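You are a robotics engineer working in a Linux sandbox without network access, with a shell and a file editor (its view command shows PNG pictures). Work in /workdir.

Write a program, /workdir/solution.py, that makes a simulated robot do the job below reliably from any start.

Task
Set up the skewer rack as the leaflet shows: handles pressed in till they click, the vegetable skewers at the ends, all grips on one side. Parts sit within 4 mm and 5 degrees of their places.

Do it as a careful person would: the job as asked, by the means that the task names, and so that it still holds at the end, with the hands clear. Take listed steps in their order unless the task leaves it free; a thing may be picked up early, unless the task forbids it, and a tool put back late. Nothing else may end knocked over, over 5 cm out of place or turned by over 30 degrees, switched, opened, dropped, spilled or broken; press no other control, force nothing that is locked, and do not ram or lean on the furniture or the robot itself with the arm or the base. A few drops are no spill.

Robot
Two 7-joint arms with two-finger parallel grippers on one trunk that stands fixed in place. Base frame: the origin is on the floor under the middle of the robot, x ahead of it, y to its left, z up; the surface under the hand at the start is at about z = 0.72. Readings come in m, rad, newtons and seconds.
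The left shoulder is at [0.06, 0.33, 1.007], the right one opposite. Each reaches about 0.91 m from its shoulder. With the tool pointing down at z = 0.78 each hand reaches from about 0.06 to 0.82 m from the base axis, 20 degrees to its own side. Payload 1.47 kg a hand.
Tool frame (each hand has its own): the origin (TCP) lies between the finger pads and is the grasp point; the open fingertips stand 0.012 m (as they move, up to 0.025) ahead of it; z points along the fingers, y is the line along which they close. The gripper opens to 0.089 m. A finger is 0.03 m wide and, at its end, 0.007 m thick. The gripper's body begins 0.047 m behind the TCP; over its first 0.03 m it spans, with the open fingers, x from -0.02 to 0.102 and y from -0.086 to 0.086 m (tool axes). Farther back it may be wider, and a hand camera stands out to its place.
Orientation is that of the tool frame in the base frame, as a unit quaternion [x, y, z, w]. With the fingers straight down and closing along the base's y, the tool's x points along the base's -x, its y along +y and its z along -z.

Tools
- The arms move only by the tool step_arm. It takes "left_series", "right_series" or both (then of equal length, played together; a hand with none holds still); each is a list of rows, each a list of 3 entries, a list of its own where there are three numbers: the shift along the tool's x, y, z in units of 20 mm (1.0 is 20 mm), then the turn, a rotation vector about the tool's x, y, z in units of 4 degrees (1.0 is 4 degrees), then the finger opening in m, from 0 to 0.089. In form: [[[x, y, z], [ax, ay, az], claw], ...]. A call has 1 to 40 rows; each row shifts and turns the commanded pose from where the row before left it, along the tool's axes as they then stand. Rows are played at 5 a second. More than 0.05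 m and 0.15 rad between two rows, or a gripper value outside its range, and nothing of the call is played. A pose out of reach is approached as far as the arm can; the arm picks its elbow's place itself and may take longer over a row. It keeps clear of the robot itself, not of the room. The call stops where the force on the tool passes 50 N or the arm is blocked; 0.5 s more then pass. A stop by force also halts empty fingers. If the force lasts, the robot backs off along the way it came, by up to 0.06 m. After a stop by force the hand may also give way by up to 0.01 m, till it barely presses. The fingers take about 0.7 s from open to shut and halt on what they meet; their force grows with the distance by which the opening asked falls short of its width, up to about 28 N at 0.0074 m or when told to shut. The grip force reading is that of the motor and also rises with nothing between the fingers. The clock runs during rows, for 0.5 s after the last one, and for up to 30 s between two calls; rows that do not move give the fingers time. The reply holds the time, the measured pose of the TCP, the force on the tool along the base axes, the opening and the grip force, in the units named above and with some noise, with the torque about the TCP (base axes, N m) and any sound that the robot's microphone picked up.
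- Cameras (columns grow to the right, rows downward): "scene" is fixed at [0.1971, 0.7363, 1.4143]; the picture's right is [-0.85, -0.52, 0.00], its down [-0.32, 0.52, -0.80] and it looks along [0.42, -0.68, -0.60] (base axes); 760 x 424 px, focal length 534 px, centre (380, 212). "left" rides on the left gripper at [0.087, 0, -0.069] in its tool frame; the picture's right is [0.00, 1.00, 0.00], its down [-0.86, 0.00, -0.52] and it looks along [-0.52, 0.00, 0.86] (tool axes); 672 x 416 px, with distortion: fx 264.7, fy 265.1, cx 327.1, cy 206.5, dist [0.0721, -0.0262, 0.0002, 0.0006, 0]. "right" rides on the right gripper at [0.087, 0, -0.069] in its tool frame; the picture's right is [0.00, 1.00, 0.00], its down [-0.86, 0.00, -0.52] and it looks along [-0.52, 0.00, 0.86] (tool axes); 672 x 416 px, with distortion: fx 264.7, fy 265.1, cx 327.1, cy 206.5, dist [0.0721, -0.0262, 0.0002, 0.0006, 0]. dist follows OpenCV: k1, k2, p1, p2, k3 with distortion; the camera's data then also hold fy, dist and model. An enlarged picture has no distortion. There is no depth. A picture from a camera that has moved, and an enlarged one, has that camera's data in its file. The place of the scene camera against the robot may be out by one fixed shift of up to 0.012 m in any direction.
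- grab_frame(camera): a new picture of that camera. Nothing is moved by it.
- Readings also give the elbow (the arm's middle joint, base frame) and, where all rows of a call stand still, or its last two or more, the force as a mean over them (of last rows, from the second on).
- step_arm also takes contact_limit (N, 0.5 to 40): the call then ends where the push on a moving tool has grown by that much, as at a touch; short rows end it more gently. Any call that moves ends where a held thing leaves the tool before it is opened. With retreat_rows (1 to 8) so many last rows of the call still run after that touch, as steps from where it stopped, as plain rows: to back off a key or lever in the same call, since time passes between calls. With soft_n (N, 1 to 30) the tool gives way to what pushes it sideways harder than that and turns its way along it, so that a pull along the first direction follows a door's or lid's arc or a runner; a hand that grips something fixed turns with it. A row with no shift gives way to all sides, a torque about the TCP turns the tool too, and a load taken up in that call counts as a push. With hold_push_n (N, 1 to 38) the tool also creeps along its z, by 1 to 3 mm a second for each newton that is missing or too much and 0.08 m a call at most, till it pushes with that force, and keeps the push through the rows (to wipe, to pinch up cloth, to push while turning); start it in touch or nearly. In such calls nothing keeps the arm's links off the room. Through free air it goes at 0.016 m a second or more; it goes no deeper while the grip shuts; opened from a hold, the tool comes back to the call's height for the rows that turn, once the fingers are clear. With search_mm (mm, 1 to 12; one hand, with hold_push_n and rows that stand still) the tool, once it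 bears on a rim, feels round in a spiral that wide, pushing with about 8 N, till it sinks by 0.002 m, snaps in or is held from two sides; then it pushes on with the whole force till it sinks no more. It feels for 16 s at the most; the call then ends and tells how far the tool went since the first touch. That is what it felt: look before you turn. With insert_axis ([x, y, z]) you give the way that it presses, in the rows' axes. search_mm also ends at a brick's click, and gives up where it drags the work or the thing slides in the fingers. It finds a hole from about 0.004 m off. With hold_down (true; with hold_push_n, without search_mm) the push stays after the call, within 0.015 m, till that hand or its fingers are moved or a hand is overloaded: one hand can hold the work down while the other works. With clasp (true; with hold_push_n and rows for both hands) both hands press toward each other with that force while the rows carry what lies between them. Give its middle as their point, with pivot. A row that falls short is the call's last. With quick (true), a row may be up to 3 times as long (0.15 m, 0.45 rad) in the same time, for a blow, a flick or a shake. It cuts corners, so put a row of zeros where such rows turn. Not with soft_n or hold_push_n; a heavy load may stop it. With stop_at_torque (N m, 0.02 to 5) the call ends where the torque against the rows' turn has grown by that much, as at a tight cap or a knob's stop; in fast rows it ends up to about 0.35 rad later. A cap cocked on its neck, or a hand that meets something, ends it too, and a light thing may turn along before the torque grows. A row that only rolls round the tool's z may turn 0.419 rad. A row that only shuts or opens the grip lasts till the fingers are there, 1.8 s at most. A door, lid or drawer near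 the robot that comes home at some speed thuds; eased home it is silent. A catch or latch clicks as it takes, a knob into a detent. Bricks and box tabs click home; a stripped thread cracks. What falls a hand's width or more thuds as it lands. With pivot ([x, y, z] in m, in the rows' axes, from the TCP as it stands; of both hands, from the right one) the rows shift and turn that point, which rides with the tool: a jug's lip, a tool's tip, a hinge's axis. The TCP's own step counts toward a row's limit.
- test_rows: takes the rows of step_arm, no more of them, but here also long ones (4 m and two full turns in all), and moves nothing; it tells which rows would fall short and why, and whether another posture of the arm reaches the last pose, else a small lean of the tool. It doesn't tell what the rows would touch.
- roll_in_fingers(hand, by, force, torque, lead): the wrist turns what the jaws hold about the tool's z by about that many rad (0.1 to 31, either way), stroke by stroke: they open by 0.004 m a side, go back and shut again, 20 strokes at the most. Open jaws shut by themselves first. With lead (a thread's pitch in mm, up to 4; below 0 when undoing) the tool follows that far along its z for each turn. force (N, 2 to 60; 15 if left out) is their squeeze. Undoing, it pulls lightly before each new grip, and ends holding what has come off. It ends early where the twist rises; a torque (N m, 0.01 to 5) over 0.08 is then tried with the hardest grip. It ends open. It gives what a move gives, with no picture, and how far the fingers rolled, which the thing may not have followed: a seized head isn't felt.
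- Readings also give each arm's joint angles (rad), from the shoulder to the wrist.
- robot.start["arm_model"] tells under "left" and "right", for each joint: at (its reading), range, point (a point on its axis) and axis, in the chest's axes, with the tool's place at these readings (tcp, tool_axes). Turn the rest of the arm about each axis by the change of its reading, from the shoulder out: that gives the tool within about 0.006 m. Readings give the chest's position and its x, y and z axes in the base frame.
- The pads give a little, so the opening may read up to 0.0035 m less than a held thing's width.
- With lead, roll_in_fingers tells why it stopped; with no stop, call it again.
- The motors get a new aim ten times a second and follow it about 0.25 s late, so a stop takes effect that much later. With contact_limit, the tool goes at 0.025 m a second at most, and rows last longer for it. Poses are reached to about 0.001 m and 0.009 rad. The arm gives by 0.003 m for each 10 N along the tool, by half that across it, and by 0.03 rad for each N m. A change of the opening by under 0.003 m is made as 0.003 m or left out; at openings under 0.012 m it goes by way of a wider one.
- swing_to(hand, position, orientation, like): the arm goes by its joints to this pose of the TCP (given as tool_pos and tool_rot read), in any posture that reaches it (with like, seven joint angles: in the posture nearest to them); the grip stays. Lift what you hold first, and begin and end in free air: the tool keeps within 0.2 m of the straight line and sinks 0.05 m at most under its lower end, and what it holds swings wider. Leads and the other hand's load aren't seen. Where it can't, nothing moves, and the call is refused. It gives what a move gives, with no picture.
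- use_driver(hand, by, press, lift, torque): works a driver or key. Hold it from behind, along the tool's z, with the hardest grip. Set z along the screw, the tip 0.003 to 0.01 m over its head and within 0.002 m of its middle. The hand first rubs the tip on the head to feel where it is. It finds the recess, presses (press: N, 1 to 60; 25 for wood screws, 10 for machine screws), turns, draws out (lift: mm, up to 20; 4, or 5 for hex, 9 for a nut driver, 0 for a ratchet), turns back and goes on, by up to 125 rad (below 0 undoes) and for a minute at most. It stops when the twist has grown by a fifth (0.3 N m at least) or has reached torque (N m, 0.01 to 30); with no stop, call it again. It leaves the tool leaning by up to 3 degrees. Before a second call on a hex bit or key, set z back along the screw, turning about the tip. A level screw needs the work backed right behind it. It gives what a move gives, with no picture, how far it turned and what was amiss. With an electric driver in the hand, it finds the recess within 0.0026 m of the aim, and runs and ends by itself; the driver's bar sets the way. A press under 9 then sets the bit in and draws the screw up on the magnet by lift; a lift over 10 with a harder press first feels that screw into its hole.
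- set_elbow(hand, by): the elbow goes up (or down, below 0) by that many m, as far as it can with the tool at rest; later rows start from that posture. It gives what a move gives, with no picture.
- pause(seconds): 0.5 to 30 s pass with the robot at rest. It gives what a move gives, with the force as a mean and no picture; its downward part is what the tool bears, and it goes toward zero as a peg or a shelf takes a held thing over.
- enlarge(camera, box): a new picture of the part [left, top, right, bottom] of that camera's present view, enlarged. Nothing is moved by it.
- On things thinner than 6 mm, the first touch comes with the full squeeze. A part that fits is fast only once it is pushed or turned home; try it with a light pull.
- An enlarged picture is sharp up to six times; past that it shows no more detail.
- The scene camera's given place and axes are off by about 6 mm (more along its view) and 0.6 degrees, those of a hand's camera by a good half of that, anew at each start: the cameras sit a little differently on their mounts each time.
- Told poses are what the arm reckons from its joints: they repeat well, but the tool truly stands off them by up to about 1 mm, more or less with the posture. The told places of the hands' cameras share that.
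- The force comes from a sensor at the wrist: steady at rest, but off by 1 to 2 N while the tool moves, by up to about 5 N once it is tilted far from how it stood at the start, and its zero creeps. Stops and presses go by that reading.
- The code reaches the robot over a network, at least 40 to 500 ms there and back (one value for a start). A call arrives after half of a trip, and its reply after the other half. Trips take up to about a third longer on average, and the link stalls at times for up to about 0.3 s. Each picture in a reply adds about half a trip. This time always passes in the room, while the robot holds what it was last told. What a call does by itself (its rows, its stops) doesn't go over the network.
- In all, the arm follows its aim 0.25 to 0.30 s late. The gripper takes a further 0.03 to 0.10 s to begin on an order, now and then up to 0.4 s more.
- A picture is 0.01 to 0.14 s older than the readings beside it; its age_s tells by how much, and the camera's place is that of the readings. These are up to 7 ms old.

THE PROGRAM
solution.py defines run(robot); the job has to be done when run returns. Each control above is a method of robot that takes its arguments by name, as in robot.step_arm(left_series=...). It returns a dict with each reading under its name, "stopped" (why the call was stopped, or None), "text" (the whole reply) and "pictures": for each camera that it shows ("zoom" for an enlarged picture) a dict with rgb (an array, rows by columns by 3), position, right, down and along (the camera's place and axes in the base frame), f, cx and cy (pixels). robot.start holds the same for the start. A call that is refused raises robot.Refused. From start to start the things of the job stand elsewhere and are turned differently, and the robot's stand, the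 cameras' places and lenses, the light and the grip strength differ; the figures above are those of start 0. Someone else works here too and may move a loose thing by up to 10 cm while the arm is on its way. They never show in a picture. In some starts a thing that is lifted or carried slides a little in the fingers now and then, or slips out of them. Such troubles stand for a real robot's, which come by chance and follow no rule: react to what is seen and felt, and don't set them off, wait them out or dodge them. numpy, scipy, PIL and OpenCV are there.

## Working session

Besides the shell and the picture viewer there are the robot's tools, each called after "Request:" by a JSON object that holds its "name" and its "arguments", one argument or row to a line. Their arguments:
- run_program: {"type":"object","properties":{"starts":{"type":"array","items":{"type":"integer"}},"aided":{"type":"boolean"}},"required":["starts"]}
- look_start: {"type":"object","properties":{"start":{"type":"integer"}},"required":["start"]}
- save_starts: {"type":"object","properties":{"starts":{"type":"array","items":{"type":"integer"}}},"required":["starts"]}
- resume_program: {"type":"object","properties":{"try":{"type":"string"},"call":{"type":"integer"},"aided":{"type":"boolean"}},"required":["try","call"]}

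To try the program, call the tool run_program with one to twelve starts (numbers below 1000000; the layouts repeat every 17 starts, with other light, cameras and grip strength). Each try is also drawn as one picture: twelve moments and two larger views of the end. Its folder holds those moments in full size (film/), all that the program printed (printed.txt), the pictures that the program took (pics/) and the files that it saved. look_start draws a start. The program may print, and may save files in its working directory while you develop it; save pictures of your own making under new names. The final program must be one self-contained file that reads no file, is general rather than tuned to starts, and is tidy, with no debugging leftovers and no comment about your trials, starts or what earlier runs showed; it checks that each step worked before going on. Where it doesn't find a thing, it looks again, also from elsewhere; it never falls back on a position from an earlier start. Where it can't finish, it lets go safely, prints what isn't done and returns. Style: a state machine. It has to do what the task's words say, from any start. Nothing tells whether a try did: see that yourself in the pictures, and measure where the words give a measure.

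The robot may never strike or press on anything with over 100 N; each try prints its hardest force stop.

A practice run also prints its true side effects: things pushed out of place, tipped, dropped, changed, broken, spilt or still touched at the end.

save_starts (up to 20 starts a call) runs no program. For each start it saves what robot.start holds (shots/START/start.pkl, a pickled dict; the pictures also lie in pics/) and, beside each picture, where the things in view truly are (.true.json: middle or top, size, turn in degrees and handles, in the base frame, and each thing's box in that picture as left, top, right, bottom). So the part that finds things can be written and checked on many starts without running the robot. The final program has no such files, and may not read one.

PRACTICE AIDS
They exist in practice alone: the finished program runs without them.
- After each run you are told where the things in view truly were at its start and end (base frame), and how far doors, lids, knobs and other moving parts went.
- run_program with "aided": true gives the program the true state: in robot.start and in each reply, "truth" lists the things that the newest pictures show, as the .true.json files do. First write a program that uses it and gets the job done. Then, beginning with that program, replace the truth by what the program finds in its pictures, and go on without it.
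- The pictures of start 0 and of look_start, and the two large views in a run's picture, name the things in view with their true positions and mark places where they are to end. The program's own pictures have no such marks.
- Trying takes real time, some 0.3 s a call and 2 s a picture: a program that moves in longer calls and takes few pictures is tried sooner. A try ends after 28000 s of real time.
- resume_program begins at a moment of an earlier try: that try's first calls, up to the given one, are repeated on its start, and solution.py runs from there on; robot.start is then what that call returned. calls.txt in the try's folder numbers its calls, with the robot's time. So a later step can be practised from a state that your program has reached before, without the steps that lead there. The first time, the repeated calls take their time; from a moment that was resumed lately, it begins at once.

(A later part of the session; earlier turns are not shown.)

```bash
cd /workdir; cat src/e_plan.py src/e2_views.py src/f_bench.py
```

```text
# -------------------------------------------------------------------------- how to hold a part

def wall_hold(x, y, top, depth, flip, pitch):
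    """The tool's pose on an upright wall; the pads' lowest corner is this deep below its top."""
    frame = pose(x, y, top - depth + PAD_HALF_WIDTH * abs(np.sin(pitch)), flip, 0, np.pi)
    return frame @ pose(x=0.4 * depth * np.sin(pitch), pitch=pitch) @ pose(z=-FINGERTIP)


def bar_hold(x, z, overlap, flip, pitch, roll):
    """The tool's pose on a level bar; the fingertips reach this far past its axis."""
    return pose(x, 0, z, flip, 0, np.pi + roll) @ pose(pitch=pitch) @ pose(z=overlap - FINGERTIP)


def holds(kind):
    """The ways to hold a part, as (cost, pose of the tool in the part's frame)."""
    flips, found = (0.0, np.pi), []
    if kind == "pan":
        for side, flip, pitch, x in itertools.product((-1, 1), flips, range(0, 45, 5), (0, 0.02, 0.04)):
            depth = 0.017 + 0.005 * np.sin(pitch * DEG)
            hold = wall_hold(-x * np.cos(flip), side * 0.057, PAN[2], depth, flip, pitch * DEG)
            found.append(((pitch / 25) ** 2 + (x / 0.025) ** 2, hold))
    elif kind == "rail":
        for flip, pitch in itertools.product(flips, range(-10, 40, 5)):
            found.append(((pitch / 20) ** 2, wall_hold(0, 0, RAIL[2], 0.029, flip, pitch * DEG)))
    elif kind == "handle":
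        for flip, pitch, roll in itertools.product(flips, range(-10, 25, 5), range(-30, 35, 5)):
            hold = bar_hold(0, HANDLE_GRIP_HEIGHT, 0.019, flip, pitch * DEG, roll * DEG)
            found.append(((pitch / 15) ** 2 + (roll / 15) ** 2, hold))
    else:
        for pitch, roll in itertools.product(range(0, 20, 4), range(-16, 20, 4)):
            overlap = 0.009 - PAD_HALF_WIDTH * np.sin(pitch * DEG) - 0.018 * abs(np.sin(roll * DEG))
            if overlap > 0.0038:
                found.append(((pitch / 12) ** 2 + (roll / 12) ** 2, bar_hold(0.002, 0, overlap, 0, pitch * DEG, roll * DEG)))
    return sorted(found, key=lambda entry: entry[0])


def base_holds():
    """The ways to take the base by one of its walls."""
    sides = [wall_hold(0, y, BASE[2], 0.011, flip, pitch * DEG)
             for y, flip, pitch in itertools.product((-SLOT_Y, SLOT_Y), (0, np.pi), (0, 10))]
    ends = [pose(x, yaw=np.pi / 2) @ wall_hold(0, 0, BASE[2], 0.011, flip, 0)
            for x, flip in itertools.product((-0.122, 0.122), (0, np.pi))]
    return sides + ends


def leaflet_steps(base, left, right):
    """The parts in the leaflet's order, each with the poses on the base that it may have.

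    Of two like parts the far one comes first, and the skewers' grips face the right arm.
    """
    def far_first(points, arm):
        return sorted(points, key=lambda point: -length(apply(base, point) - arm.shoulder))

    floor, flips = RECESS[2], (0, np.pi)
    steps = [("pan", [pose(0, 0, floor, flip) for flip in flips])]
    for point in far_first([(0, -SLOT_Y, floor), (0, SLOT_Y, floor)], left):
        steps.append(("rail", [pose(*point, flip) for flip in flips]))
    for point in far_first([(-HOLE[0], 0, 0.009), (HOLE[0], 0, 0.009)], left):
        steps.append(("handle", [pose(*point, flip - np.pi / 2) for flip in flips]))
    side = far_first([-Y, Y], right)[1][1]
    for kind, notches in (("lamb", NOTCHES[1:-1]), ("vegetable", (NOTCHES[0], NOTCHES[-1]))):
        for point in far_first([(x, side * np.mean(FOOD), 0.058) for x in notches], right):
            steps.append((kind, [pose(*point, -side * np.pi / 2)]))
    return steps


def effort(arm, frame):
    """The strain of working at a pose and just above it."""
    return max(arm.strain(frame), arm.strain(raised(frame, 0.08)))


def crowding(hand, frame, obstacles):
    """A cost for how many points of the obstacles, and of the table, lie within the hand at a pose."""
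    points = apply(inverse(frame), obstacles)[:, None]
    inside = ((points > hand.boxes[:, 0] - 0.001) & (points < hand.boxes[:, 1] + 0.001)).all(axis=2).any(axis=1)
    lowest = min(apply(frame, list(itertools.product(*box.T)))[:, 2].min() for box in hand.boxes)
    return np.sqrt(inside.sum()) + 1000 * max(0.0, TABLE - lowest)


def best_plan(arm, kind, opening, source, places, around_source, around_places):
    """The hold that best takes a part from its source to one of the places, and that place's index."""
    hand, plans = hand_model(opening, with_camera=True), []
    for cost, hold in holds(kind):
        grasp = source @ hold
        cost += effort(arm, grasp)
        if np.isfinite(cost) and grasp[2, 2] < -0.5:
            cost += crowding(hand, grasp, around_source)
            for index, place in enumerate(places):
                strain = effort(arm, place @ hold) + 0.1 * abs(arm.twist(place @ hold) - arm.twist(grasp))
                if np.isfinite(strain):
                    plans.append((cost + strain + crowding(hand, place @ hold, around_places), hold, index))
    return min(plans, key=lambda plan: plan[0])[1:] if plans else None


# ------------------------------------------------------------------------------ where to look from

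CAMERA_PLACE = np.array([0.087, 0.0, -0.069])    # in the tool's frame
CAMERA_AXES = np.array([[0, 1, 0], [-0.856, 0, -0.517], [-0.517, 0, 0.856]]).T
SIGHT_ANGLES = np.array([22, 36, 50]) * DEG      # from the tool's z, across what the fingers leave free


def sighted(orientation, target, distance, angle=SIGHT_ANGLES[0]):
    """The tool's pose, turned as given, from which its camera has the target in clear sight."""
    frame, sight = orientation.copy(), np.array([-np.sin(angle), 0.0, np.cos(angle)])
    frame[:3, 3] = target - orientation[:3, :3] @ (CAMERA_PLACE + distance * sight)
    return frame


def view_from_above(arm, target, distance, twist, lean=0.0):
    """A pose that looks down on the target, leaning outward no more than the reach needs."""
    span = target - arm.shoulder
    bearing = np.arctan2(span[1], span[0])
    across = np.array([np.sin(bearing), -np.cos(bearing), 0.0])
    for angle in np.arange(lean, 56 * DEG, 5 * DEG):
        frame = sighted(tool_pose(target, across * angle, bearing + np.pi + twist), target, distance)
        if arm.strain(frame) < 0.6:
            return frame
    raise Setback(f"the {arm.side} arm cannot look at that place")


def side_views(arm, work, target, along):
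    """Poses that watch, from the arm's own side, a tool at work on a part lying along a direction; best first."""
    worker, found = apply(work, HAND_OUTLINE), []
    azimuths, spins = arm.sign * np.arange(40, 170, 10) * DEG, np.arange(-80, 100, 20) * DEG
    for azimuth, elevation, spin, angle in itertools.product(azimuths, (40 * DEG, 48 * DEG), spins, SIGHT_ANGLES):
        orientation = pose(yaw=azimuth + np.pi, pitch=elevation, roll=spin) @ pose(pitch=angle + np.pi / 2)
        end_on = abs(np.cos(azimuth) * along[0] + np.sin(azimuth) * along[1])
        for distance in (0.30, 0.35, 0.40):
            frame = sighted(orientation, target, distance, angle) 
            outline = apply(frame, HAND_OUTLINE)
            wrist = frame[:3, 3] - WRIST_BEHIND * frame[:3, 2]
            room = np.linalg.norm(outline[:, None, :2] - worker[None, :, :2], axis=2).min()
            if (outline[:, 2].min() < CLEAR_HEIGHT + 0.015 or outline[:, 0].max() > 0.8 or room < 0.08
                    or arm.sign * wrist[1] < 0.15 or arm.stretch(frame) < 0.28):
                continue
            way = length(frame[:3, 3] - arm.pose[:3, 3]) + 0.1 * abs(arm.twist(frame) - arm.twist(arm.pose))
            found.append((3 * end_on ** 4 + arm.strain(frame) + 0.3 * abs(np.sin(spin)) + 0.5 * angle + 5 * distance + way, frame))
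    return [frame for cost, frame in sorted(found, key=lambda entry: entry[0]) if np.isfinite(cost)]
# ------------------------------------------------------------------------- what is on the table

SKEWERS = ("lamb", "vegetable")
AREAS = {"middle": (0.60, 0.03), "left": (0.68, 0.33), "right": (0.62, -0.29)}
FIRST_LOOK = {"base": "middle", "holder": "left", "pan": "left", "rail": "left", "handle": "left",
              "lamb": "right", "vegetable": "right"}
LYING = {"base": pose(), "holder": pose(), "pan": pose(), "rail": pose(z=RAIL[1], roll=np.pi / 2),
         "handle": pose(z=0.006, roll=88 * DEG), "lamb": pose(z=0.017), "vegetable": pose(z=0.017)}
CLEAR, FAIR, FAINT = 0.62, 0.45, 0.32        # support for a thing that is surely, probably or possibly there
MOUNT_DOUBT = doubt((3, 3, 8), 0.4)
POSTURE_DOUBT = doubt(0.4, 0.08)             # of a camera, between two postures of its arm
ROUGH = doubt((5, 5, 10), (0.6, 0.6, 3))     # of a thing seen by a camera whose mount is not known yet
RESTING = doubt((4, 4, 1.5), (0.5, 0.7, 2))
SURVEYED = doubt(1.5, 0.15)
IN_SLOT = doubt((1.5, 1.2, 0.7), (2, 0.4, 0.7))


@dataclass(eq=False)
class Part:
    kind: str
    pose: np.ndarray
    slot: np.ndarray = None    # its pose in the holder, as long as it stands there
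    seat: np.ndarray = None    # its pose on the base, once it is there

    @property
    def model(self):
        return MODELS[self.kind]


def apart(first, second):
    """Whether two sightings are of different things."""
    return length(np.subtract(*(apply(thing.pose, thing.model.corners.mean(axis=0)) for thing in (first, second)))) > 0.02


class Bench:
    """What is known of the things on the table, and the ways of looking for them."""

    def __init__(self, robot):
        self.robot = robot
        self.left, self.right = self.arms = Arm(robot, "left"), Arm(robot, "right")
        self.left.other, self.right.other = self.right, self.left
        self.mounts = {arm: Body(None, np.eye(4), MOUNT_DOUBT) for arm in self.arms}
        self.calibrated = False
        self.base = self.holder = None
        self.parts = [Part(kind, None, slot) for kind, slots in STOWED.items() for slot in slots]

    def rack(self, without=None):
        """The bodies of the parts that sit on the base."""
        return [Body(part.model, self.base @ part.seat) for part in self.parts if part.seat is not None and part is not without]

    def model(self, kind, without=None):
        """The looks of a thing; the base and the holder with the parts that are on them."""
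        if kind not in ("base", "holder"):
            return MODELS[kind]
        model = Model(MODELS[kind].period).include(MODELS[kind], pose())
        for part in self.parts:
            place = part.seat if kind == "base" else part.slot
            if place is not None and part is not without:
                model.include(part.model, place)
                model.period = max(model.period, part.model.period)
        return model

    def fixtures(self, without=None):
        return [Body(self.model("base", without), self.base), Body(self.model("holder", without), self.holder)]

    def obstacles(self, without=None):
        """Points on all known things."""
        loose = [part for part in self.parts if part.slot is None and part.seat is None and part is not without]
        return np.vstack([apply(body.pose, body.model.edges[:, :3]) for body in self.fixtures(without) + loose])

    def move_holder(self, frame):
        self.holder = footprint(frame)
        for part in self.parts:
            if part.slot is not None:
                part.pose = self.holder @ part.slot

    def look(self, arm, points=None):
        """A picture from a hand's camera, enlarged as far as it still shows the points."""
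        lens = self.robot.start["pictures"][arm.side]
        size = np.array(lens["rgb"].shape[1::-1])
        low, high = np.zeros(2), size
        if points is not None:
            local = (apply(inverse(arm.pose), points) - CAMERA_PLACE) @ CAMERA_AXES
            pixels = lens["f"] * local[:, :2] / np.maximum(local[:, 2:], 0.03) + (lens["cx"], lens["cy"])
            low, high = np.clip([pixels.min(axis=0) - 22, pixels.max(axis=0) + 22], 0, size)
        half = size / 2 * np.clip(np.max((high - low) / size), 0.25, 1)
        middle = np.clip((low + high) / 2, half, size - half)
        reply = self.robot.enlarge(camera=arm.side, box=np.round([*middle - half, *middle + half]).astype(int).tolist())
        hands = [Body(hand_model(each.width, with_camera=each is not arm), each.pose) for each in self.arms]
        return View(reply["pictures"]["zoom"], self.mounts[arm], hands)

    def park(self, arm):
        goal = view_from_above(arm, np.array([0.52, arm.sign * 0.38, TABLE]), 0.36, -arm.sign * 90 * DEG)
        arm.travel(goal, slack=0.05)

    def make_way(self, arm, goal):
        """Parks the other arm if it is near the place where this one is going."""
        other = arm.other
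        spans = apply(goal, HAND_OUTLINE)[:, None] - apply(other.pose, np.vstack([HAND_OUTLINE, *other.cargo]))
        if np.linalg.norm(spans[..., :2], axis=2).min() < 0.12 or arm.sign * (other.pose[1, 3] - goal[1, 3]) > 0:
            self.park(other)

    def look_down(self, arm, target, distance, twist, lean=0.0, points=None):
        goal = view_from_above(arm, target, distance, arm.sign * twist, lean)
        self.make_way(arm, goal)
        arm.opening = WIDE_OPEN
        arm.travel(goal, slack=0.06)
        return self.look(arm, points)

    def is_loose(self, view, body, kind):
        """Whether a sighting is of its kind rather than of a like one, and not of a part on the base."""
        if kind in SKEWERS and kind != max(SKEWERS, key=lambda name: support([view], Body(MODELS[name], body.pose))):
            return False
        return all(apart(body, other) for other in self.rack() if other.model is body.model)

    def search(self, kind, count=1, around=None, spread=RESTING):
        """Looks down on one part of the table after another; gives the poses at which the kind is seen."""
        first = AREAS[FIRST_LOOK[kind]] if around is None else tuple(around[:2])
        areas = sorted(set(AREAS.values()) - {first}, key=lambda area: length(np.subtract(area, first)))
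        model, others = self.model(kind), [] if kind in ("base", "holder") else self.fixtures()
        enough = FAIR if len(model.boxes) > len(MODELS[kind].boxes) else CLEAR - 0.07
        for area, twist in [(first, -90), (first, 0), (first, 90)] + [(area, twist) for area in areas for twist in (-90, 0)]:
            arm, target = self.left if area[1] > -0.05 else self.right, np.r_[area, TABLE]
            view, found = self.look_down(arm.other if len(arm.cargo) else arm, target, 0.42, twist * DEG), []
            frames = sweep(view, model, LYING[kind], target, 0.27, count + 3)
            for body, score in sorted((refine([view], model, frame, spread, others) for frame in frames), key=lambda entry: -entry[1]):
                if score > enough and self.is_loose(view, body, kind) and all(apart(body, other) for other in found):
                    found.append(body)
            if found:
                return [body.pose for body in found[:count]]
        raise Setback(f"no {kind} is to be seen")

    def track(self, view, kind, frame, spread=RESTING, others=(), enough=FAIR):
        """Where a view shows a thing: where it was, or else somewhere around; None if it is not seen."""
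        model = self.model(kind)
        best, score = refine([view], model, frame, spread, others)
        if score < CLEAR or kind == "pan":
            for found in sweep(view, model, inverse(footprint(frame)) @ frame, apply(frame, model.corners.mean(axis=0)), 0.13, 3):
                body, rival = refine([view], model, turned_like(found, frame, model), np.maximum(spread, RESTING), others)
                if rival > score + (0.01 if kind == "pan" else 0.05) and self.is_loose(view, body, kind):
                    best, score = body, rival
        return best.pose if score > enough and self.is_loose(view, best, kind) else None

    def track_part(self, view, part):
        """Brings a part's pose up to date from a close view."""
        if part.slot is not None:
            found = self.track(view, "holder", self.holder, enough=FAINT)
            if found is None:
                self.holder = None
                raise Setback("the holder is not where it was")
            self.move_holder(found)
            body, score = refine([view], part.model, part.pose, IN_SLOT, self.fixtures(part))
            found = body.pose if score > FAINT else None
        else:
            found = self.track(view, part.kind, part.pose, RESTING, self.fixtures(part))
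        if found is None:
            self.parts.remove(part)
            raise Setback(f"the {part.kind} is not where it was")
        part.pose = found
        self.parts = [other for other in self.parts if other is part or other.kind != part.kind
                      or other.seat is not None or apart(part, other)]

    def base_has_moved(self, view, others=()):
        found = self.track(view, "base", self.base, SURVEYED, others, FAINT)
        return found is None or gap(MODELS["base"], footprint(found), self.base) > 0.007

    def survey(self, arms):
        """Finds the base and views it from three sides with each arm; gives the views.

        The first survey also tells how the cameras sit on the hands.
        """
        spread, views = RESTING if self.calibrated else 1.5 * ROUGH, []
        found = self.search("base", around=None if self.base is None else self.base[:3, 3], spread=spread)[0]
        found = footprint(found if self.base is None else turned_like(found, self.base, MODELS["base"]))
        base = Body(MODELS["base"], found, doubt((20, 20, 0.3), (0.05, 0.05, 10)))
        self.base = found
        for arm, (twist, lean) in itertools.product(arms, ((-115, 0), (0, 25), (115, 0))):
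            view = self.look_down(arm, raised(found, BASE[2])[:3, 3], 0.27, twist * DEG, lean * DEG, apply(found, self.model("base").corners))
            seen = self.track(view, "base", found, spread, enough=FAINT)
            if seen is None or gap(base.model, seen, found) > 0.04:
                raise Setback("the base is not where it was")
            view.slip.spread = POSTURE_DOUBT
            view.shift(seen, found)
            views.append(view)
        mounts = [] if self.calibrated else list(self.mounts.values())
        fit(views, [base], self.rack(), (0.003, 0.003, 0.002, 0.001, 0.001), [*mounts, *(view.slip for view in views)])
        if any(length(view.slip.departure() / POSTURE_DOUBT) > 8 for view in views) or support(views, base, self.rack()) < FAIR:
            for mount in mounts:
                mount.pose = mount.guess
            raise Setback("the views of the base do not agree")
        self.base, self.calibrated = footprint(base.pose), True
        return views
```

```bash
cd /workdir; cat src/g_job.py
```

```text
# -------------------------------------------------------------------------------------- the job

@dataclass(frozen=True)
class Handling:
    name: str
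    opening: float       # of the fingers on their way to the part
    release: float       # of the fingers as they let it go
    thickness: float     # what they read while they hold it
    pinch: float         # how far ahead of the TCP they hold it
    mouth: float         # its height over the seat as it meets the rim
    entered: float       # its height over the seat once it is surely past the rim
    lowest: float        # how low the fingers can take it
    slide: np.ndarray    # how far it may lie off in the fingers
    play: np.ndarray     # how far it may sit off its seat


HANDLING = {
    "pan": Handling("drip pan", 0.024, 0.016, 0.003, 0.014, 0.016, 0.011, 0.005,
                    doubt((3, 0.5, 3), (5, 3, 0.7)), doubt(3.7, (3.5, 2.5, 4))),
    "rail": Handling("rail", 0.024, 0.020, 0.003, 0.010, 0.014, 0.008, -0.003,
                     doubt((3, 0.3, 3), (0.7, 3, 0.3)), doubt(3.7, (7, 2.5, 2))),
    "handle": Handling("handle", 0.038, 0.036, 0.0155, 0.006, 0.013, 0.007, -0.003,
                       doubt((2.5, 0.3, 2), (4, 3, 0.7)), doubt(3.7, 5)),
    **{kind: Handling(f"{kind} skewer", 0.028, 0.026, 0.0107, 0.016, 0.011, 0.008, -0.003,
                      doubt((3, 0.3, 2), (2, 3, 0.7)), doubt((3, 3.7, 5), (20, 3.5, 3))) for kind in SKEWERS}}
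HOVER = 0.011            # above the rim, while the cameras measure
EASY_REACH = 0.752       # from the left shoulder to the far handle, seen from above
LONGEST_PULL = 0.044     # on the base
SIDEWAYS_GIVE = 0.00022  # how far to yield for each newton
PATIENCE = 8             # setbacks for one step of the leaflet


class Job:
    """The state machine. Each state is a method that returns the next one.

    After survey and make_room, each part goes through choose, approach, grasp, carry, align,
    insert, press (handles only), let_go and check. A last survey inspects the skewers before
    finish. A setback leads to recover; too many lead to give_up.
    """

    def __init__(self, robot):
        self.bench, self.refusal = Bench(robot), robot.Refused
        self.steps = []                 # the kinds and seats of the leaflet, in its order
        self.part = self.worker = self.hold = self.seat = None
        self.held = None                # the pose of the part in the tool's frame, while it is held
        self.tare = np.zeros(3)
        self.last_seen = None           # where a part got lost
        self.surveyed = False           # whether the rack has been surveyed since it was last touched
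        self.setbacks = collections.Counter()
        self.approaches = self.insertions = 0

    def run(self):
        state = self.survey
        while state is not None:
            try:
                state = state()
            except (Setback, self.refusal) as trouble:
                state = self.set_back(f"{state.__name__}: {trouble}")

    def set_back(self, reason):
        print(reason)
        self.setbacks[len(self.todo)] += 1
        return self.recover if self.setbacks[len(self.todo)] <= PATIENCE else self.give_up

    @property
    def todo(self):
        filled = [part.seat for part in self.bench.parts]
        return [(kind, seats) for kind, seats in self.steps if not any(seat is each for seat in seats for each in filled)]

    @property
    def handling(self):
        return HANDLING[self.part.kind]

    def aim(self, height=0.0):
        """The tool's pose that has the held part so high over its seat."""
        return raised(self.bench.base @ self.seat @ inverse(self.held), height)

    def take(self, held):
        """Notes how the part lies in the fingers, or that they are empty."""
        self.held = held
        self.worker.cargo = [] if held is None else apply(held, self.part.model.corners)

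    def is_holding(self):
        return self.held is not None and abs(self.worker.width - self.handling.thickness) < max(0.0018, 0.25 * self.handling.thickness)

    def keep_hold(self):
        if not self.is_holding():
            raise Setback(f"the {self.handling.name} has left the fingers")

    def sits(self, part, body, score):
        """Whether a fitted body shows the part in its seat."""
        return score > FAINT and np.all(abs(between(self.bench.base @ part.seat, body.pose)) < HANDLING[part.kind].play)

    def survey(self):
        """Measures the base's pose, and whether the skewers and the latest part sit in their seats."""
        bench = self.bench
        if not bench.calibrated:
            arms = bench.arms
        elif self.held is not None:
            arms = [self.worker.other]
        else:
            arms = [bench.right if not self.todo or self.todo[0][0] in SKEWERS else bench.left]
        views = bench.survey(arms)
        self.surveyed = True
        for part in [part for part in bench.parts if part.seat is not None and (part.kind in SKEWERS or part is self.part)]:
            others = [Body(bench.model("base", part), bench.base)]
            body, score = refine(views, part.model, bench.base @ part.seat, 0.8 * HANDLING[part.kind].play, others)
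            if not self.sits(part, body, score):
                part.seat, part.pose = None, body.pose
                if score < FAIR or not bench.is_loose(views[0], body, part.kind):
                    bench.parts.remove(part)
                    self.last_seen = body.pose[:3, 3]
                return self.set_back(f"survey: the {HANDLING[part.kind].name} is not in its seat")
        if self.held is not None:
            return self.carry
        return self.choose if self.steps else self.make_room

    def make_room(self):
        """Lays out the steps, and draws the base a little closer if its far end is beyond easy reach."""
        bench, arm = self.bench, self.bench.left
        ends = apply(bench.base, [(-HOLE[0], 0, 0), (HOLE[0], 0, 0)])
        excess = np.linalg.norm((ends - arm.shoulder)[:, :2], axis=1).max() - EASY_REACH
        if excess < 0:
            self.steps = leaflet_steps(bench.base, *bench.arms)
            return self.choose
        self.worker, self.surveyed = arm, False
        way = unit((arm.shoulder * (1, 0.45, 1) - bench.base[:3, 3]) * (1, 1, 0))
        hold = bench.base @ min(base_holds(), key=lambda hold: effort(arm, bench.base @ hold)
                                + 3 * abs(np.cross(unit(bench.base[:3, :3] @ hold[:3, 3] * (1, 1, 0)), way)[2]))
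        bench.make_way(arm, hold)
        arm.opening = 0.055
        arm.travel(raised(hold, 0.04))
        if bench.base_has_moved(bench.look(arm)):
            raise Setback("the base is not where it was")
        if arm.feel(hold, 4) and arm.pose[2, 3] > hold[2, 3] + 0.004:
            raise Setback("the fingers met something above the base")
        arm.grip(0)
        self.steps = leaflet_steps(bench.base, *bench.arms)
        arm.nudge(way * min(excess + 0.025, LONGEST_PULL), stride=0.006)
        arm.grip(0.055)
        arm.rise(0.11)
        return self.survey

    def choose(self):
        """Picks the next part, and looks for it if its place is not known."""
        bench, todo = self.bench, self.todo
        if not todo:
            return self.finish if self.surveyed else self.survey
        if bench.holder is None:
            bench.move_holder(bench.search("holder")[0])
        kind = todo[0][0]
        spare = [part for part in bench.parts if part.kind == kind and part.seat is None]
        if not spare:
            count = sum(wanted == kind for wanted, _ in todo) if kind in SKEWERS else 1
            spare = [Part(kind, frame) for frame in bench.search(kind, count, self.last_seen)]
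            bench.parts += spare
        self.part = self.part if self.part in spare else min(spare, key=lambda part: length(part.pose[:2, 3] - bench.base[:2, 3]))
        self.last_seen, self.approaches = None, 0
        return self.approach

    def plan(self):
        """Settles which arm takes the part, how it holds it and which way round it is seated."""
        bench, part, seats = self.bench, self.part, self.todo[0][1]
        beside_seat = np.vstack([np.zeros((0, 3))] + [apply(body.pose, body.model.edges[:, :3]) for body in bench.rack()])
        for arm in sorted(bench.arms, key=lambda arm: length(part.pose[:3, 3] - arm.shoulder)):
            plan = best_plan(arm, part.kind, self.handling.opening, part.pose, [bench.base @ seat for seat in seats],
                             bench.obstacles(without=part), beside_seat)
            if plan:
                self.worker, self.hold, self.seat = arm, plan[0], seats[plan[1]]
                return
        raise Setback(f"no arm can take the {self.handling.name} to its seat")

    def approach(self):
        """Comes down over the part and looks at it from two heights; begins anew if it has been moved."""
        bench, part, views = self.bench, self.part, []
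        self.approaches += 1
        if self.approaches > 4:
            raise Setback(f"the views of the {self.handling.name} do not agree")
        self.plan()
        bench.make_way(self.worker, part.pose @ self.hold)
        self.worker.opening = self.handling.opening
        self.worker.travel(raised(part.pose @ self.hold, 0.11), slack=0.04)
        for height in (0.11, 0.04):
            if views:
                self.worker.go(raised(part.pose @ self.hold, height))
            views.append(bench.look(self.worker, None if height > 0.1 else apply(part.pose, part.model.corners)))
            before = part.pose
            bench.track_part(views[-1], part)
            if gap(part.model, before, part.pose) > (0.02 if height > 0.1 else 0.008):
                return self.approach
        body = Body(part.model, part.pose, RESTING if part.slot is None else IN_SLOT)
        level = footprint(part.pose) @ LYING[part.kind]
        if gap(part.model, level, part.pose) < 0.004:
            body = Body(part.model, level, doubt((4, 4, 0.4), (0.2, 0.2, 2)))
        fit(views, [body], bench.fixtures(part))
        part.pose = body.pose
        return self.grasp

    def grasp(self):
        worker, part = self.worker, self.part
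        goal = part.pose @ self.hold
        worker.go(raised(goal, 0.032))
        if worker.feel(goal, 4):
            if worker.pose[2, 3] > goal[2, 3] + 0.004:
                raise Setback(f"the fingers met something above the {self.handling.name}")
            worker.nudge(0.0015 * UP)
        worker.grip(0)
        self.take(shifted(inverse(self.hold), -between(goal, worker.pose)[:3] * (1, 0, 1)))
        if not self.is_holding():
            self.take(None)
            raise Setback(f"the fingers missed the {self.handling.name}")
        part.slot, self.insertions, self.surveyed = None, 0, False
        return self.carry

    def post_watcher(self):
        """Brings the free hand to where its camera sees the seat from the side."""
        watcher, place = self.worker.other, self.bench.base @ self.seat
        watcher.opening = WIDE_OPEN
        target = np.r_[apply(place, self.part.model.corners).mean(axis=0)[:2], TABLE + 0.045]
        for post in side_views(watcher, self.aim(), target, place[:3, 0])[:12]:
            if watcher.can_go(*watcher.route(post)):
                return watcher.travel(post, slack=0.04)
        raise Setback(f"the {watcher.side} arm finds no place to watch from")

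    def carry(self):
        """Lifts the part, takes it over the rack and, if the base is still there, down to its seat."""
        bench, worker, part = self.bench, self.worker, self.part
        self.post_watcher()
        if worker.pose[2, 3] < CLEAR_HEIGHT:
            worker.go(raised(worker.pose, 0.03), stride=0.015)
        worker.go(*worker.route(self.aim())[:-1], stride=0.03, slack=0.04)
        self.keep_hold()
        view = bench.look(worker.other, apply(bench.base, bench.model("base").corners))
        if not self.surveyed and bench.base_has_moved(view, [Body(part.model, worker.pose @ self.held)]):
            return self.survey
        if worker.feel(self.aim(self.handling.mouth + HOVER), 3):
            worker.go(raised(worker.pose, HOVER))
        return self.align

    def measure(self, part):
        """Fits a part near its seat to new pictures from both hands, and gives its support."""
        bench, others = self.bench, self.bench.rack(without=self.part)
        corners = np.vstack([part.corners(), apply(bench.base @ self.seat, part.model.corners)])
        margin = np.vstack([corners + offset for offset in 0.025 * np.vstack([np.eye(3), -np.eye(3)])])
        side, top = views = [bench.look(self.worker.other, margin), bench.look(self.worker, margin)]
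        side.slip.spread, top.slip.spread = 3 * POSTURE_DOUBT, 1.5 * POSTURE_DOUBT
        rack, base = Body(bench.model("base", self.part), bench.base, SURVEYED), Body(MODELS["base"], bench.base)
        home_in([side], rack, [part])
        if not self.surveyed and (gap(base.model, rack.pose, base.pose) > 0.008 or support([side], rack, [part]) < FAINT):
            raise Setback("the base is not where it was")
        side.shift(rack.pose, base.pose)
        fit(views, [base], [part, *others], (0.002, 0.001), [side.slip, top.slip])
        home_in(views, part, [base, *others])
        fit(views, [base, part], others, (0.0015, 0.001, 0.001), [side.slip, top.slip])
        return support(views, part, [base, *others])

    def align(self):
        """Measures how the part lies in the fingers and brings it right over its seat."""
        worker, handling, model = self.worker, self.handling, self.part.model
        for _ in range(4):
            worker.grip(0)
            self.keep_hold()
            part = Body(model, worker.pose @ self.held, handling.slide, apply(inverse(self.held), handling.pinch * Z))
            if self.measure(part) < FAINT:
                raise Setback(f"the {handling.name} does not show in the fingers")
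            self.take(inverse(worker.pose) @ part.pose)
            goal = self.aim(handling.mouth + HOVER)
            if gap(model, part.pose, goal @ self.held) < 0.005:
                return self.insert
            worker.go(goal)
        raise Setback(f"the {handling.name} does not come to rest over its seat")

    def height(self):
        return self.worker.pose[2, 3] - self.aim()[2, 3]

    def push(self):
        return self.worker.force - self.tare

    def sink(self, depth):
        """Goes down a little, yielding to what pushes sideways; gives the move."""
        offset = np.r_[np.clip(self.push()[:2] * SIDEWAYS_GIVE, -0.002, 0.002), -depth]
        self.worker.nudge(offset)
        return offset

    def insert(self):
        """Lowers the part into its seat by feel; if it lands on the rim, lifts it for another look."""
        worker, handling = self.worker, self.handling
        side_step = 0.0012 * np.array([(0, 0, 0), (0, 0, 0), (0, 1, 0), (0, -1, 0), (1, 0, 0), (-1, 0, 0)])[self.insertions % 6]
        offset = (self.bench.base @ self.seat)[:3, :3] @ side_step
        start = shifted(self.aim(handling.mouth + 0.004), offset)
        worker.go(start)
        worker.settle(start, apply(self.held, self.part.model.corners[::2]))
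        self.tare, worker.clicked, self.surveyed = worker.force, False, False
        worker.feel(shifted(self.aim(handling.lowest), offset), 2.5, stride=0.002)
        for _ in range(7):
            if self.height() < handling.lowest + 0.006 or self.push()[2] > 6:
                break
            self.sink(0.003)
        self.keep_hold()
        if self.height() < handling.entered:
            return self.press if self.part.kind == "handle" else self.let_go
        self.insertions += 1
        worker.go(raised(worker.pose, 0.008), self.aim(handling.mouth + HOVER), stride=0.008)
        if self.insertions % 3 == 0:
            raise Setback(f"the {handling.name} does not enter its seat")
        return self.align

    def press(self):
        """Presses the handle down till it clicks."""
        for _ in range(3):
            moves = []
            while not self.worker.clicked and self.push()[2] < 41 and len(moves) < 18:
                moves.append(self.sink(0.0035 if self.push()[2] < 35 else 0.002))
            if moves:
                self.worker.nudge(-0.85 * np.sum(moves, axis=0), stride=0.008)
            if self.worker.clicked:
                return self.let_go
        raise Setback("the handle does not click")

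    def let_go(self):
        """Opens the fingers and leaves. The click has told that a handle sits, but the base may have shifted."""
        self.worker.grip(self.handling.release)
        self.take(None)
        self.part.seat = self.seat
        if self.part.kind == "handle":
            self.part = None
        self.worker.rise(0.11)
        return self.survey if self.part is None else self.check

    def check(self):
        """Looks whether the part sits in its seat."""
        body = Body(self.part.model, self.bench.base @ self.seat, 0.8 * self.handling.play)
        if not self.sits(self.part, body, self.measure(body)):
            raise Setback(f"the {self.handling.name} does not seem to sit in its seat")
        self.part = None
        return self.choose

    def recover(self):
        """Keeps a part that is still held, or else clears the hand; then takes stock of the rack."""
        worker = self.worker
        if self.held is not None and not self.is_holding():
            self.take(None)
            self.bench.parts.remove(self.part)
            self.part, self.last_seen = None, worker.pose[:3, 3]
        if self.held is None and worker is not None and worker.pose[2, 3] < CLEAR_HEIGHT + 0.06:
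            worker.grip(min(worker.width + 0.02, 0.055))
            worker.rise(0.11)
        return self.survey

    def give_up(self):
        """Puts a part that is still held back where it came from."""
        try:
            if self.is_holding():
                worker, goal = self.worker, self.part.pose @ inverse(self.held)
                worker.travel(raised(goal, 0.03), stride=0.03)
                worker.feel(raised(goal, -0.01), 5)
                worker.grip(self.handling.release)
                self.take(None)
                worker.rise(0.11)
        except (Setback, self.refusal) as trouble:
            print(f"give_up: {trouble}")
        return self.finish

    def finish(self):
        for arm in self.bench.arms:
            try:
                self.bench.park(arm)
            except (Setback, self.refusal) as trouble:
                print(f"finish: {trouble}")
        missing = [HANDLING[kind].name for kind, _ in self.todo] if self.steps else ["all parts"]
        print("Not in place: " + ", ".join(missing) if missing else "The skewer rack is set up.")
        return None


def run(robot):
    Job(robot).run()
```

```bash
cd /workdir; cat dev/wrap.py; cat dev/w.py; cat dev/odd.py; cat dev/f3.py; cat dev/sub.py dev/lint.py
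```

```text
# ---- development wrapper
import pickle, time, traceback, sys, contextlib, os
cv2.setNumThreads(1)
np.set_printoptions(precision=1, suppress=True, linewidth=220)
_NAMES={'base':'rack base','pan':'drip pan','rail':'notched rail','handle':'rack handle','lamb':'lamb skewer','vegetable':'vegetable skewer','holder':'rail holder'}
_C={'base':[0,0,.011],'pan':[0,0,.013],'rail':[0,0,.03],'handle':[0,0,.038],'lamb':[.091,0,0],'vegetable':[.091,0,0],'holder':[0,0,.01]}
class _Tap:
    def __init__(s,r): s._r=r; s.start=r.start; s.Refused=r.Refused; s.calls=[]; s.t=0; s.truth=[]; s.rep=None
    def __getattr__(s,n):
        def f(**k):
            rep=getattr(s._r,n)(**k); s.rep=rep; s.t=rep.get('t',s.t); s.calls.append((n,k,{a:b for a,b in rep.items() if a not in('pictures','truth')}))
            if rep.get('heard') and rep['heard']!='snap': print('      heard',rep['heard'],'t',s.t)
            if rep.get('stopped') and 'as was asked' not in rep['stopped']: print('      STOPPED',rep['stopped'],'t',s.t,'call',len(s.calls),[rep[a+'_tool_pos'] for a in('left','right') if a+'_series' in k])
            return rep
        return f
def _off(tap,kind,P,truth=None):
    c=[(length(apply(P,_C[kind])-t['centre']),i,t) for i,t in enumerate(tap.truth if truth is None else truth) if _NAMES[kind] in t['name']]
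    if not c: return 'no truth'
    t=min(c)[2]; y=t['yaw']*DEG+(np.pi/2 if kind in('handle','lamb','vegetable') else 0)
    return 'err %s yaw %.1f tilt %.1f/%s'%((apply(P,_C[kind])-t['centre'])@P[:3,:3]*1e3,np.degrees(near_angle(2*(heading(P)-y))/2),np.degrees(np.arccos(min(1,P[2,2]))),t['tilt'])
def _judge(tap,job):
    if 'truth' not in tap.start or job.bench.base is None: return
    seen={}
    for arm in job.bench.arms:
        try: job.bench.look_down(arm,job.bench.base[:3,3],0.36,0.0); seen.update({(t['name'],tuple(t['centre'])):t for t in tap.truth})
        except Exception as e: print('judge',e)
        job.bench.park(arm)
    T=list(seen.values()); b=[t for t in T if 'rack base' in t['name']][0]; y=heading(job.bench.base); yt=y+near_angle(2*(b['yaw']*DEG-y))/2
    B=pose(*b['centre'][:2],TABLE,np.clip(y,yt-0.5*DEG,yt+0.5*DEG)); out=[]; ok=True
    for kind,seats in job.steps:
        P=B@seats[0]; c=[(length(apply(P,_C[kind])-t['centre']),i,t) for i,t in enumerate(T) if _NAMES[kind] in t['name']]
        if not c: out.append(kind[0]+'?'); ok=False; continue
        d,_,t=min(c); a=np.degrees(near_angle(2*(t['yaw']*DEG+(np.pi/2 if kind in('handle','lamb','vegetable') else 0)-heading(P)))/2)
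        ok&=d<0.004 and np.hypot(a,t['tilt'])<5
        out.append('%s%.1f'%(kind[0],d*1e3 if kind not in SKEWERS else np.copysign(d*1e3,(t['centre']-apply(P,_C[kind]))@P[:3,0]))+('/%.0f/%d'%(a,t['tilt']) if abs(a)>1.6 or t['tilt']>1 else ''))
    print('JUDGE','ok' if ok else 'BAD',' '.join(out))
def run(robot):
    g=globals(); tap=_Tap(robot); log=[]; scores=[]
    look0=Bench.look; refine0=refine; measure0=Job.measure; track0=Bench.track; search0=Bench.search; survey0=Bench.survey; sits0=Job.sits
    def look(self,arm,points=None):
        v=look0(self,arm,points); rep=tap.rep; tap.truth=rep.get('truth',[]); P=job.part
        log.append(dict(tag=job.now,side=arm.side,cam={k:x for k,x in rep['pictures']['zoom'].items() if k!='rgb'},tools={a.side:(a.pose.copy(),a.width) for a in self.arms},truth=tap.truth,base=self.base,holder=self.holder,
            mounts={a.side:m.pose for a,m in self.mounts.items()},parts=[(p.kind,p.pose,p.slot,p.seat) for p in self.parts],kind=P and P.kind,part=P and P.pose,held=job.held,seat=job.seat,worker=job.worker and job.worker.side,t=tap.t,call=len(tap.calls)))
        return v
    recover0=Job.recover
    def recover1(self):
        if self.held is not None and not self.is_holding() and 'truth' in robot.start:
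            tap.pause(seconds=1.0); seen={}
            for cam in ('left','right','scene'):
                rep=tap.grab_frame(camera=cam); log.append(dict(tag='drop',side=cam,cam={k:x for k,x in rep['pictures'][cam].items() if k!='rgb'},truth=rep['truth'],tools={a.side:(a.pose.copy(),a.width) for a in self.bench.arms}))
                for t in rep['truth']:
                    if _NAMES[self.part.kind] in t['name']: seen[tuple(t['centre'])]=t
            print('    DROP',self.part.kind,'from',np.round(self.part.pose[:3,3],3).tolist(),'tool',self.worker.pose[:3,3].round(3).tolist(),[(t['centre'],t['yaw'],t['tilt']) for t in seen.values()])
        return recover0(self)
    Job.recover=recover1
    def refine1(*a,**k): r=refine0(*a,**k); scores.append(round(float(r[1]),2)); return r
    def track(self,view,kind,*a,**k):
        scores.clear(); P=track0(self,view,kind,*a,**k); print('    #%d track'%(len(log)-1),kind,scores,'NONE' if P is None else _off(tap,kind,P)); return P
    def search(self,kind,*a,**k):
        scores.clear()
        try: r=search0(self,kind,*a,**k)
        except Setback: print('    #%d search'%(len(log)-1),kind,scores,'NONE'); raise
        print('    #%d search'%(len(log)-1),kind,scores,[_off(tap,kind,P) for P in r]); return r
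    def survey(self,arms):
        v=survey0(self,arms); print('    surveyed',_off(tap,'base',self.base),'slips',[round(length(x.slip.departure()/POSTURE_DOUBT),1) for x in v],'sup %.2f'%support(v,Body(MODELS['base'],self.base),self.rack())); return v
    def sits(self,part,body,score):
        r=sits0(self,part,body,score)
        if self.now=='survey': print('    sits',part.kind,r,'%.2f'%score,between(self.bench.base@part.seat,body.pose)*np.r_[[1e3]*3,[1/DEG]*3],_off(tap,part.kind,body.pose))
        return r
    def measure(self,part):
        s=measure0(self,part); tr=log[-1]['truth']+log[-2]['truth']
        print('    #%d measure %.2f moved'%(len(log)-2,s),part.departure()*np.r_[[1e3]*3,[1/DEG]*3],_off(tap,self.part.kind,part.pose,tr),'| base',_off(tap,'base',self.bench.base,tr)[:30]); return s
    Bench.look=look; g['refine']=refine1; Job.measure=measure; Bench.track=track; Bench.search=search; Bench.survey=survey; Job.sits=sits
    for name in 'choose survey make_room approach grasp carry align insert press let_go check recover give_up finish'.split()+[n for n in g.get('_MORE',[])]:
        def wrap(f,name=name):
            def state(self):
                self.now=name
                if name not in('choose','align','let_go','check','carry'): print('%s%s t=%.0f call %d'%('' if name in('approach','survey','make_room','finish','recover','give_up') else '  ',name,tap.t,len(tap.calls)),self.part.kind if name=='approach' else '')
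                r=f(self); w=self.worker
                if name=='approach' and r.__name__=='grasp': print('    ',w.side,'hold pitch/roll',np.degrees(np.arcsin(self.hold[:2,2])),_off(tap,self.part.kind,self.part.pose))
                if name=='grasp': print('     width',w.width)
                if name=='carry' and r.__name__=='survey': print('carry: base moved?')
                if name in('insert','press'): print('     height %.1f'%(self.height()*1e3),'push',self.push(),'->',r.__name__)
                return r
            state.__name__=name; return state
        setattr(Job,name,wrap(getattr(Job,name)))
    with open('out.txt','w',buffering=1) as fh, contextlib.redirect_stdout(fh):
        job=Job(tap); job.now='start'
        try:
            if '_inject' in g: _inject(job,tap)
            job.run(); job.now='judge'; _judge(tap,job)
        except Exception: traceback.print_exc(file=sys.stdout); print('CRASH',tap.calls[-1][2].get('text','')[:300])
        print('cpu %.0f'%time.process_time())
    pickle.dump(log,open('log.pkl','wb')); pickle.dump(tap.calls,open('calls.pkl','wb'))
# helpers for logs of the state machine
import sys,glob,os,pickle,types; sys.path.insert(0,'/workdir/dev')
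from data import *
for f in sorted(glob.glob('/workdir/src/*.py')): exec(compile(open(f).read(),f,'exec'))
cv2.setNumThreads(1)
np.set_printoptions(precision=1,suppress=True,linewidth=200)
MM=np.r_[[1e3]*3,[1/DEG]*3]
NAMES={'base':'rack base','pan':'drip pan','rail':'notched rail','handle':'rack handle','lamb':'lamb skewer','vegetable':'vegetable skewer','holder':'rail holder'}
CEN={'base':[0,0,.011],'pan':[0,0,.013],'rail':[0,0,.03],'handle':[0,0,.038],'lamb':[.091,0,0],'vegetable':[.091,0,0],'holder':[0,0,.01]}
def tnear(truth,kind,P):
    c=[(length(apply(P,CEN[kind])-t['centre']),i,t) for i,t in enumerate(truth) if NAMES[kind] in t['name']]
    if not c: return None
    t=min(c)[2]; y=t['yaw']*DEG+(np.pi/2 if kind in('handle','lamb','vegetable') else 0); y=heading(P)+near_angle(2*(y-heading(P)))/2
    return pose(*t['centre'],y)@pose(*-np.array(CEN[kind]))
def off(truth,kind,P):
    T=tnear(truth,kind,P)
    return None if T is None else np.r_[(apply(P,CEN[kind])-apply(T,CEN[kind]))@T[:3,:3],between(T,P)[3:]]*MM
def mkview(e):
    pic=dict(e['cam']); pic['rgb']=im=rgb(e)
    v=View(pic,Body(None,e['mounts'][e['side']]),[Body(hand_model(w,s!=e['side']),P) for s,(P,w) in e['tools'].items()]); v.raw=im; v.e=e; return v
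_st=pickle.load(open('/workdir/shots/0/start.pkl','rb'))
def mkbench(e):
    b=Bench(types.SimpleNamespace(start=_st)); b.base,b.holder=e['base'],e['holder']; b.parts=[Part(*p) for p in e['parts']]
    for a in b.arms: a.pose,a.width=e['tools'][a.side]
    return b
def draw(v,bodies,others=(),S=1.5,crop=None):
    im=cv2.resize(v.raw,None,fx=S,fy=S,interpolation=cv2.INTER_CUBIC).copy()
    for b in bodies:
        P,N,C,_=v.outline(b); ok=v.shows(P,list(bodies)+list(others))
        uv=(v.project(P)[0]+0.5)*S-0.5
        for p,c in zip(uv[ok],C[ok]): cv2.circle(im,tuple(np.round(p*8).astype(int)),9,[(255,255,0),(0,255,255),(0,255,0)][c],-1,cv2.LINE_AA,3)
    if crop is not None:
        uv=v.project(crop)[0]*S; lo=np.clip(uv.min(0)-25,0,None).astype(int); hi=(uv.max(0)+25).astype(int); im=im[lo[1]:hi[1],lo[0]:hi[0]]
    return im
def sheet(ims,out='/workdir/v/a.png',cols=2):
    w=max(i.shape[1] for i in ims); h=max(i.shape[0] for i in ims); M=np.zeros((h*((len(ims)+cols-1)//cols),w*cols,3),np.uint8)
    for k,i in enumerate(ims): M[k//cols*h:k//cols*h+i.shape[0],k%cols*w:k%cols*w+i.shape[1]]=i
    Image.fromarray(M).save(out)
def calls(run,s): return pickle.load(open(f'/workdir/runs/{run:03d}_start{s}/calls.pkl','rb'))
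import sys,glob,re
run=int(sys.argv[1]); starts=sys.argv[2:] or ['*']
for s in starts:
  for d in sorted(glob.glob(f'/workdir/runs/{run:03d}_start{s}'),key=lambda d:int(d.split('start')[1])):
    L=open(d+'/out.txt').read().split('\n'); print('==',d.split('_')[-1]); kind=''; prev=''; last=None
    for l in L:
        if l.startswith('approach t'):
            again=prev.startswith('    #') and 'track' in prev; kind=l.split()[-1]
            if again: print('   re-approach',kind,prev.strip()[:120])
        elif re.match(r'\w+: |Not in|CRASH|Trace|  File|\w+Error|JUDGE',l) or any(w in l for w in('heard','STOPPED','DROP','NONE','-> align',' False ')):
            if l!=last: print('  ',kind,l.strip()[:230]); last=l
        elif 'measure' in l:
            m=re.search(r'measure ([\d.-]+) moved \[(.*?)\] (?:err \[(.*?)\] yaw ([\d.-]+))?',l); mv=[float(x) for x in m[2].split()]; er=[float(x) for x in (m[3] or '0').split()]
            if float(m[1])<0.42 or max(map(abs,er))>2.7 or max(map(abs,mv[:3]))>3.5 or (max(map(abs,mv[3:]))>(6 if kind in('pan','lamb','vegetable') else 4.5)): print('  ',kind,l.strip()[:140])
        prev=l
import sys; sys.path.insert(0,'/workdir/dev')
from w import *
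import w, mb
from multiprocessing import Pool
def fingermount(L,side,sd):
    E=[e for e in L if e['side']==side and e['tag'] in('survey','choose') and e['cam']['f']<330 and e['tools'][side][1]>0.087][:3]; V=[]
    for e in E:
        e=dict(e); e['mounts']={side:np.eye(4)}; v=mkview(e); v.hands=[]; v.told=inverse(e['tools'][side][0])@v.told; V.append(v)
    if not V: return Body(None,np.eye(4),MOUNT_DOUBT),0
    tips,s=refine(V,MODELS['fingertips'],pose(),doubt(3,0)); lens=V[0].told
    return Body(None,inverse(lens)@inverse(tips.pose)@lens,doubt(sd,0.4),apply(inverse(lens),(0,0,0.003))),s
def calibrate(L,mounts):
    E=[e for e in L if e['tag']=='survey' and e['base'] is not None][:6]; found=E[0]['base']; V=[]
    base=Body(MODELS['base'],found,doubt((20,20,0.3),(0.05,0.05,10)))
    for e in E:
        v=mkview(e); v.mount=mounts[e['side']]; seen=refine([v],MODELS['base'],found,1.5*ROUGH)[0].pose; v.slip.spread=POSTURE_DOUBT; v.shift(seen,found); V.append(v)
    fit(V,[base],[],(0.003,0.003,0.002,0.001,0.001),[*mounts.values(),*(v.slip for v in V)])
    return footprint(base.pose),max(length(v.slip.departure()/POSTURE_DOUBT) for v in V),off(E[0]['truth'],'base',base.pose)
def job(a):
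    run,s=a; L=load(run,s); out={}
    first=[e for e in L if e['tag']=='approach'][0]; moved=any(e['tag']=='make_room' for e in L)
    for name in('old',0.3):
        if name=='old': M={sd:Body(None,np.eye(4),MOUNT_DOUBT) for sd in('left','right')}; sc=[]
        else:
            r={sd:fingermount(L,sd,name) for sd in('left','right')}; M={k:v[0] for k,v in r.items()}; sc=[v[1] for v in r.values()]
        B,slip,err=calibrate(L,M); rows=[]
        if not moved:
            for i,e,f in mb.pairs(run,s):
                if e['kind'] in('pan','rail') or (e['kind']=='handle' and not any(p[0]=='handle' and p[3] is not None for p in e['parts'])):
                    e,f=dict(e),dict(f)
                    for x in(e,f): x['mounts']={k:m.pose for k,m in M.items()}; x['base']=B
                    j,part,sup,side,top=mb.replay(e,f); tr=e['truth']+f['truth']
                    o=off(tr,e['kind'],part.pose); 
                    # error relative to the base
                    Tb=tnear(tr,'base',B); rel=off(tr,e['kind'],pose(*(Tb-B)[:3,3])@part.pose)
                    rows.append([sup,*o[:3],*rel[:3],*(top.slip.departure()*MM)[:3],*(side.slip.departure()*MM)[:3],['pan','rail','handle'].index(e['kind'])])
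                    if len(rows)>5: break
        out[name]=(sc,slip,err,rows)
    return a,out
if __name__=='__main__':
    J=[(int(d.split('/')[-1][:3]),int(d.split('start')[1])) for d in sorted(glob.glob('/workdir/runs/01[46]_start*'))]
    R=Pool(2).map(job,J,1); np.set_printoptions(precision=2); pickle.dump(R,open('/tmp/f3.pkl','wb'))
    for n in('old',0.3):
        print(n,'finger scores',np.sort(sum((r[n][0] for _,r in R),[]))[:8],'slip',np.sort([r[n][1] for _,r in R])[-4:],'base rms',np.sqrt(np.mean([r[n][2]**2 for _,r in R],0)))
        T=np.array(sum((r[n][3] for _,r in R),[]))
        for k in range(3): t=T[T[:,-1]==k]; print('  ',len(t),'sup',t[:,0].mean().round(3),'rms',np.sqrt((t[:,1:-1]**2).mean(0)))
def sub(f,a,b):
    f='/workdir/'+f
    s=open(f).read(); assert s.count(a)==1,(f,a,s.count(a)); open(f,'w').write(s.replace(a,b))
import ast,builtins,sys,re
s=open('/workdir/solution.py').read().split('# ---- development wrapper')[0]; t=ast.parse(s)
names={n.id for n in ast.walk(t) if isinstance(n,ast.Name) and isinstance(n.ctx,ast.Store)}|{n.name for n in ast.walk(t) if isinstance(n,(ast.FunctionDef,ast.ClassDef))}|{n.arg for n in ast.walk(t) if isinstance(n,ast.arg)}|{(a.asname or a.name) for n in ast.walk(t) if isinstance(n,(ast.Import,ast.ImportFrom)) for a in n.names}|{n.name for n in ast.walk(t) if isinstance(n,ast.ExceptHandler)}
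used={n.id for n in ast.walk(t) if isinstance(n,ast.Name) and isinstance(n.ctx,ast.Load)}; attrs={n.attr for n in ast.walk(t) if isinstance(n,ast.Attribute) and isinstance(n.ctx,ast.Load)}
print('undefined',used-names-set(dir(builtins))); print('unused',names-used-attrs-{'_','run','__init__'})
st={n.attr for n in ast.walk(t) if isinstance(n,ast.Attribute) and isinstance(n.ctx,ast.Store)}
print('attrs never read',st-attrs)
own={n.attr for n in ast.walk(t) if isinstance(n,ast.Attribute) and re.fullmatch(r'(self|bench|worker|watcher|arm|view|part|handling|body|self\.bench|self\.worker|self\.handling)',ast.unparse(n.value))}
print('attrs never set',own-st-names); print('long lines',[i+1 for i,l in enumerate(s.split('\n')) if len(l)>125], s.count('\n'))
```

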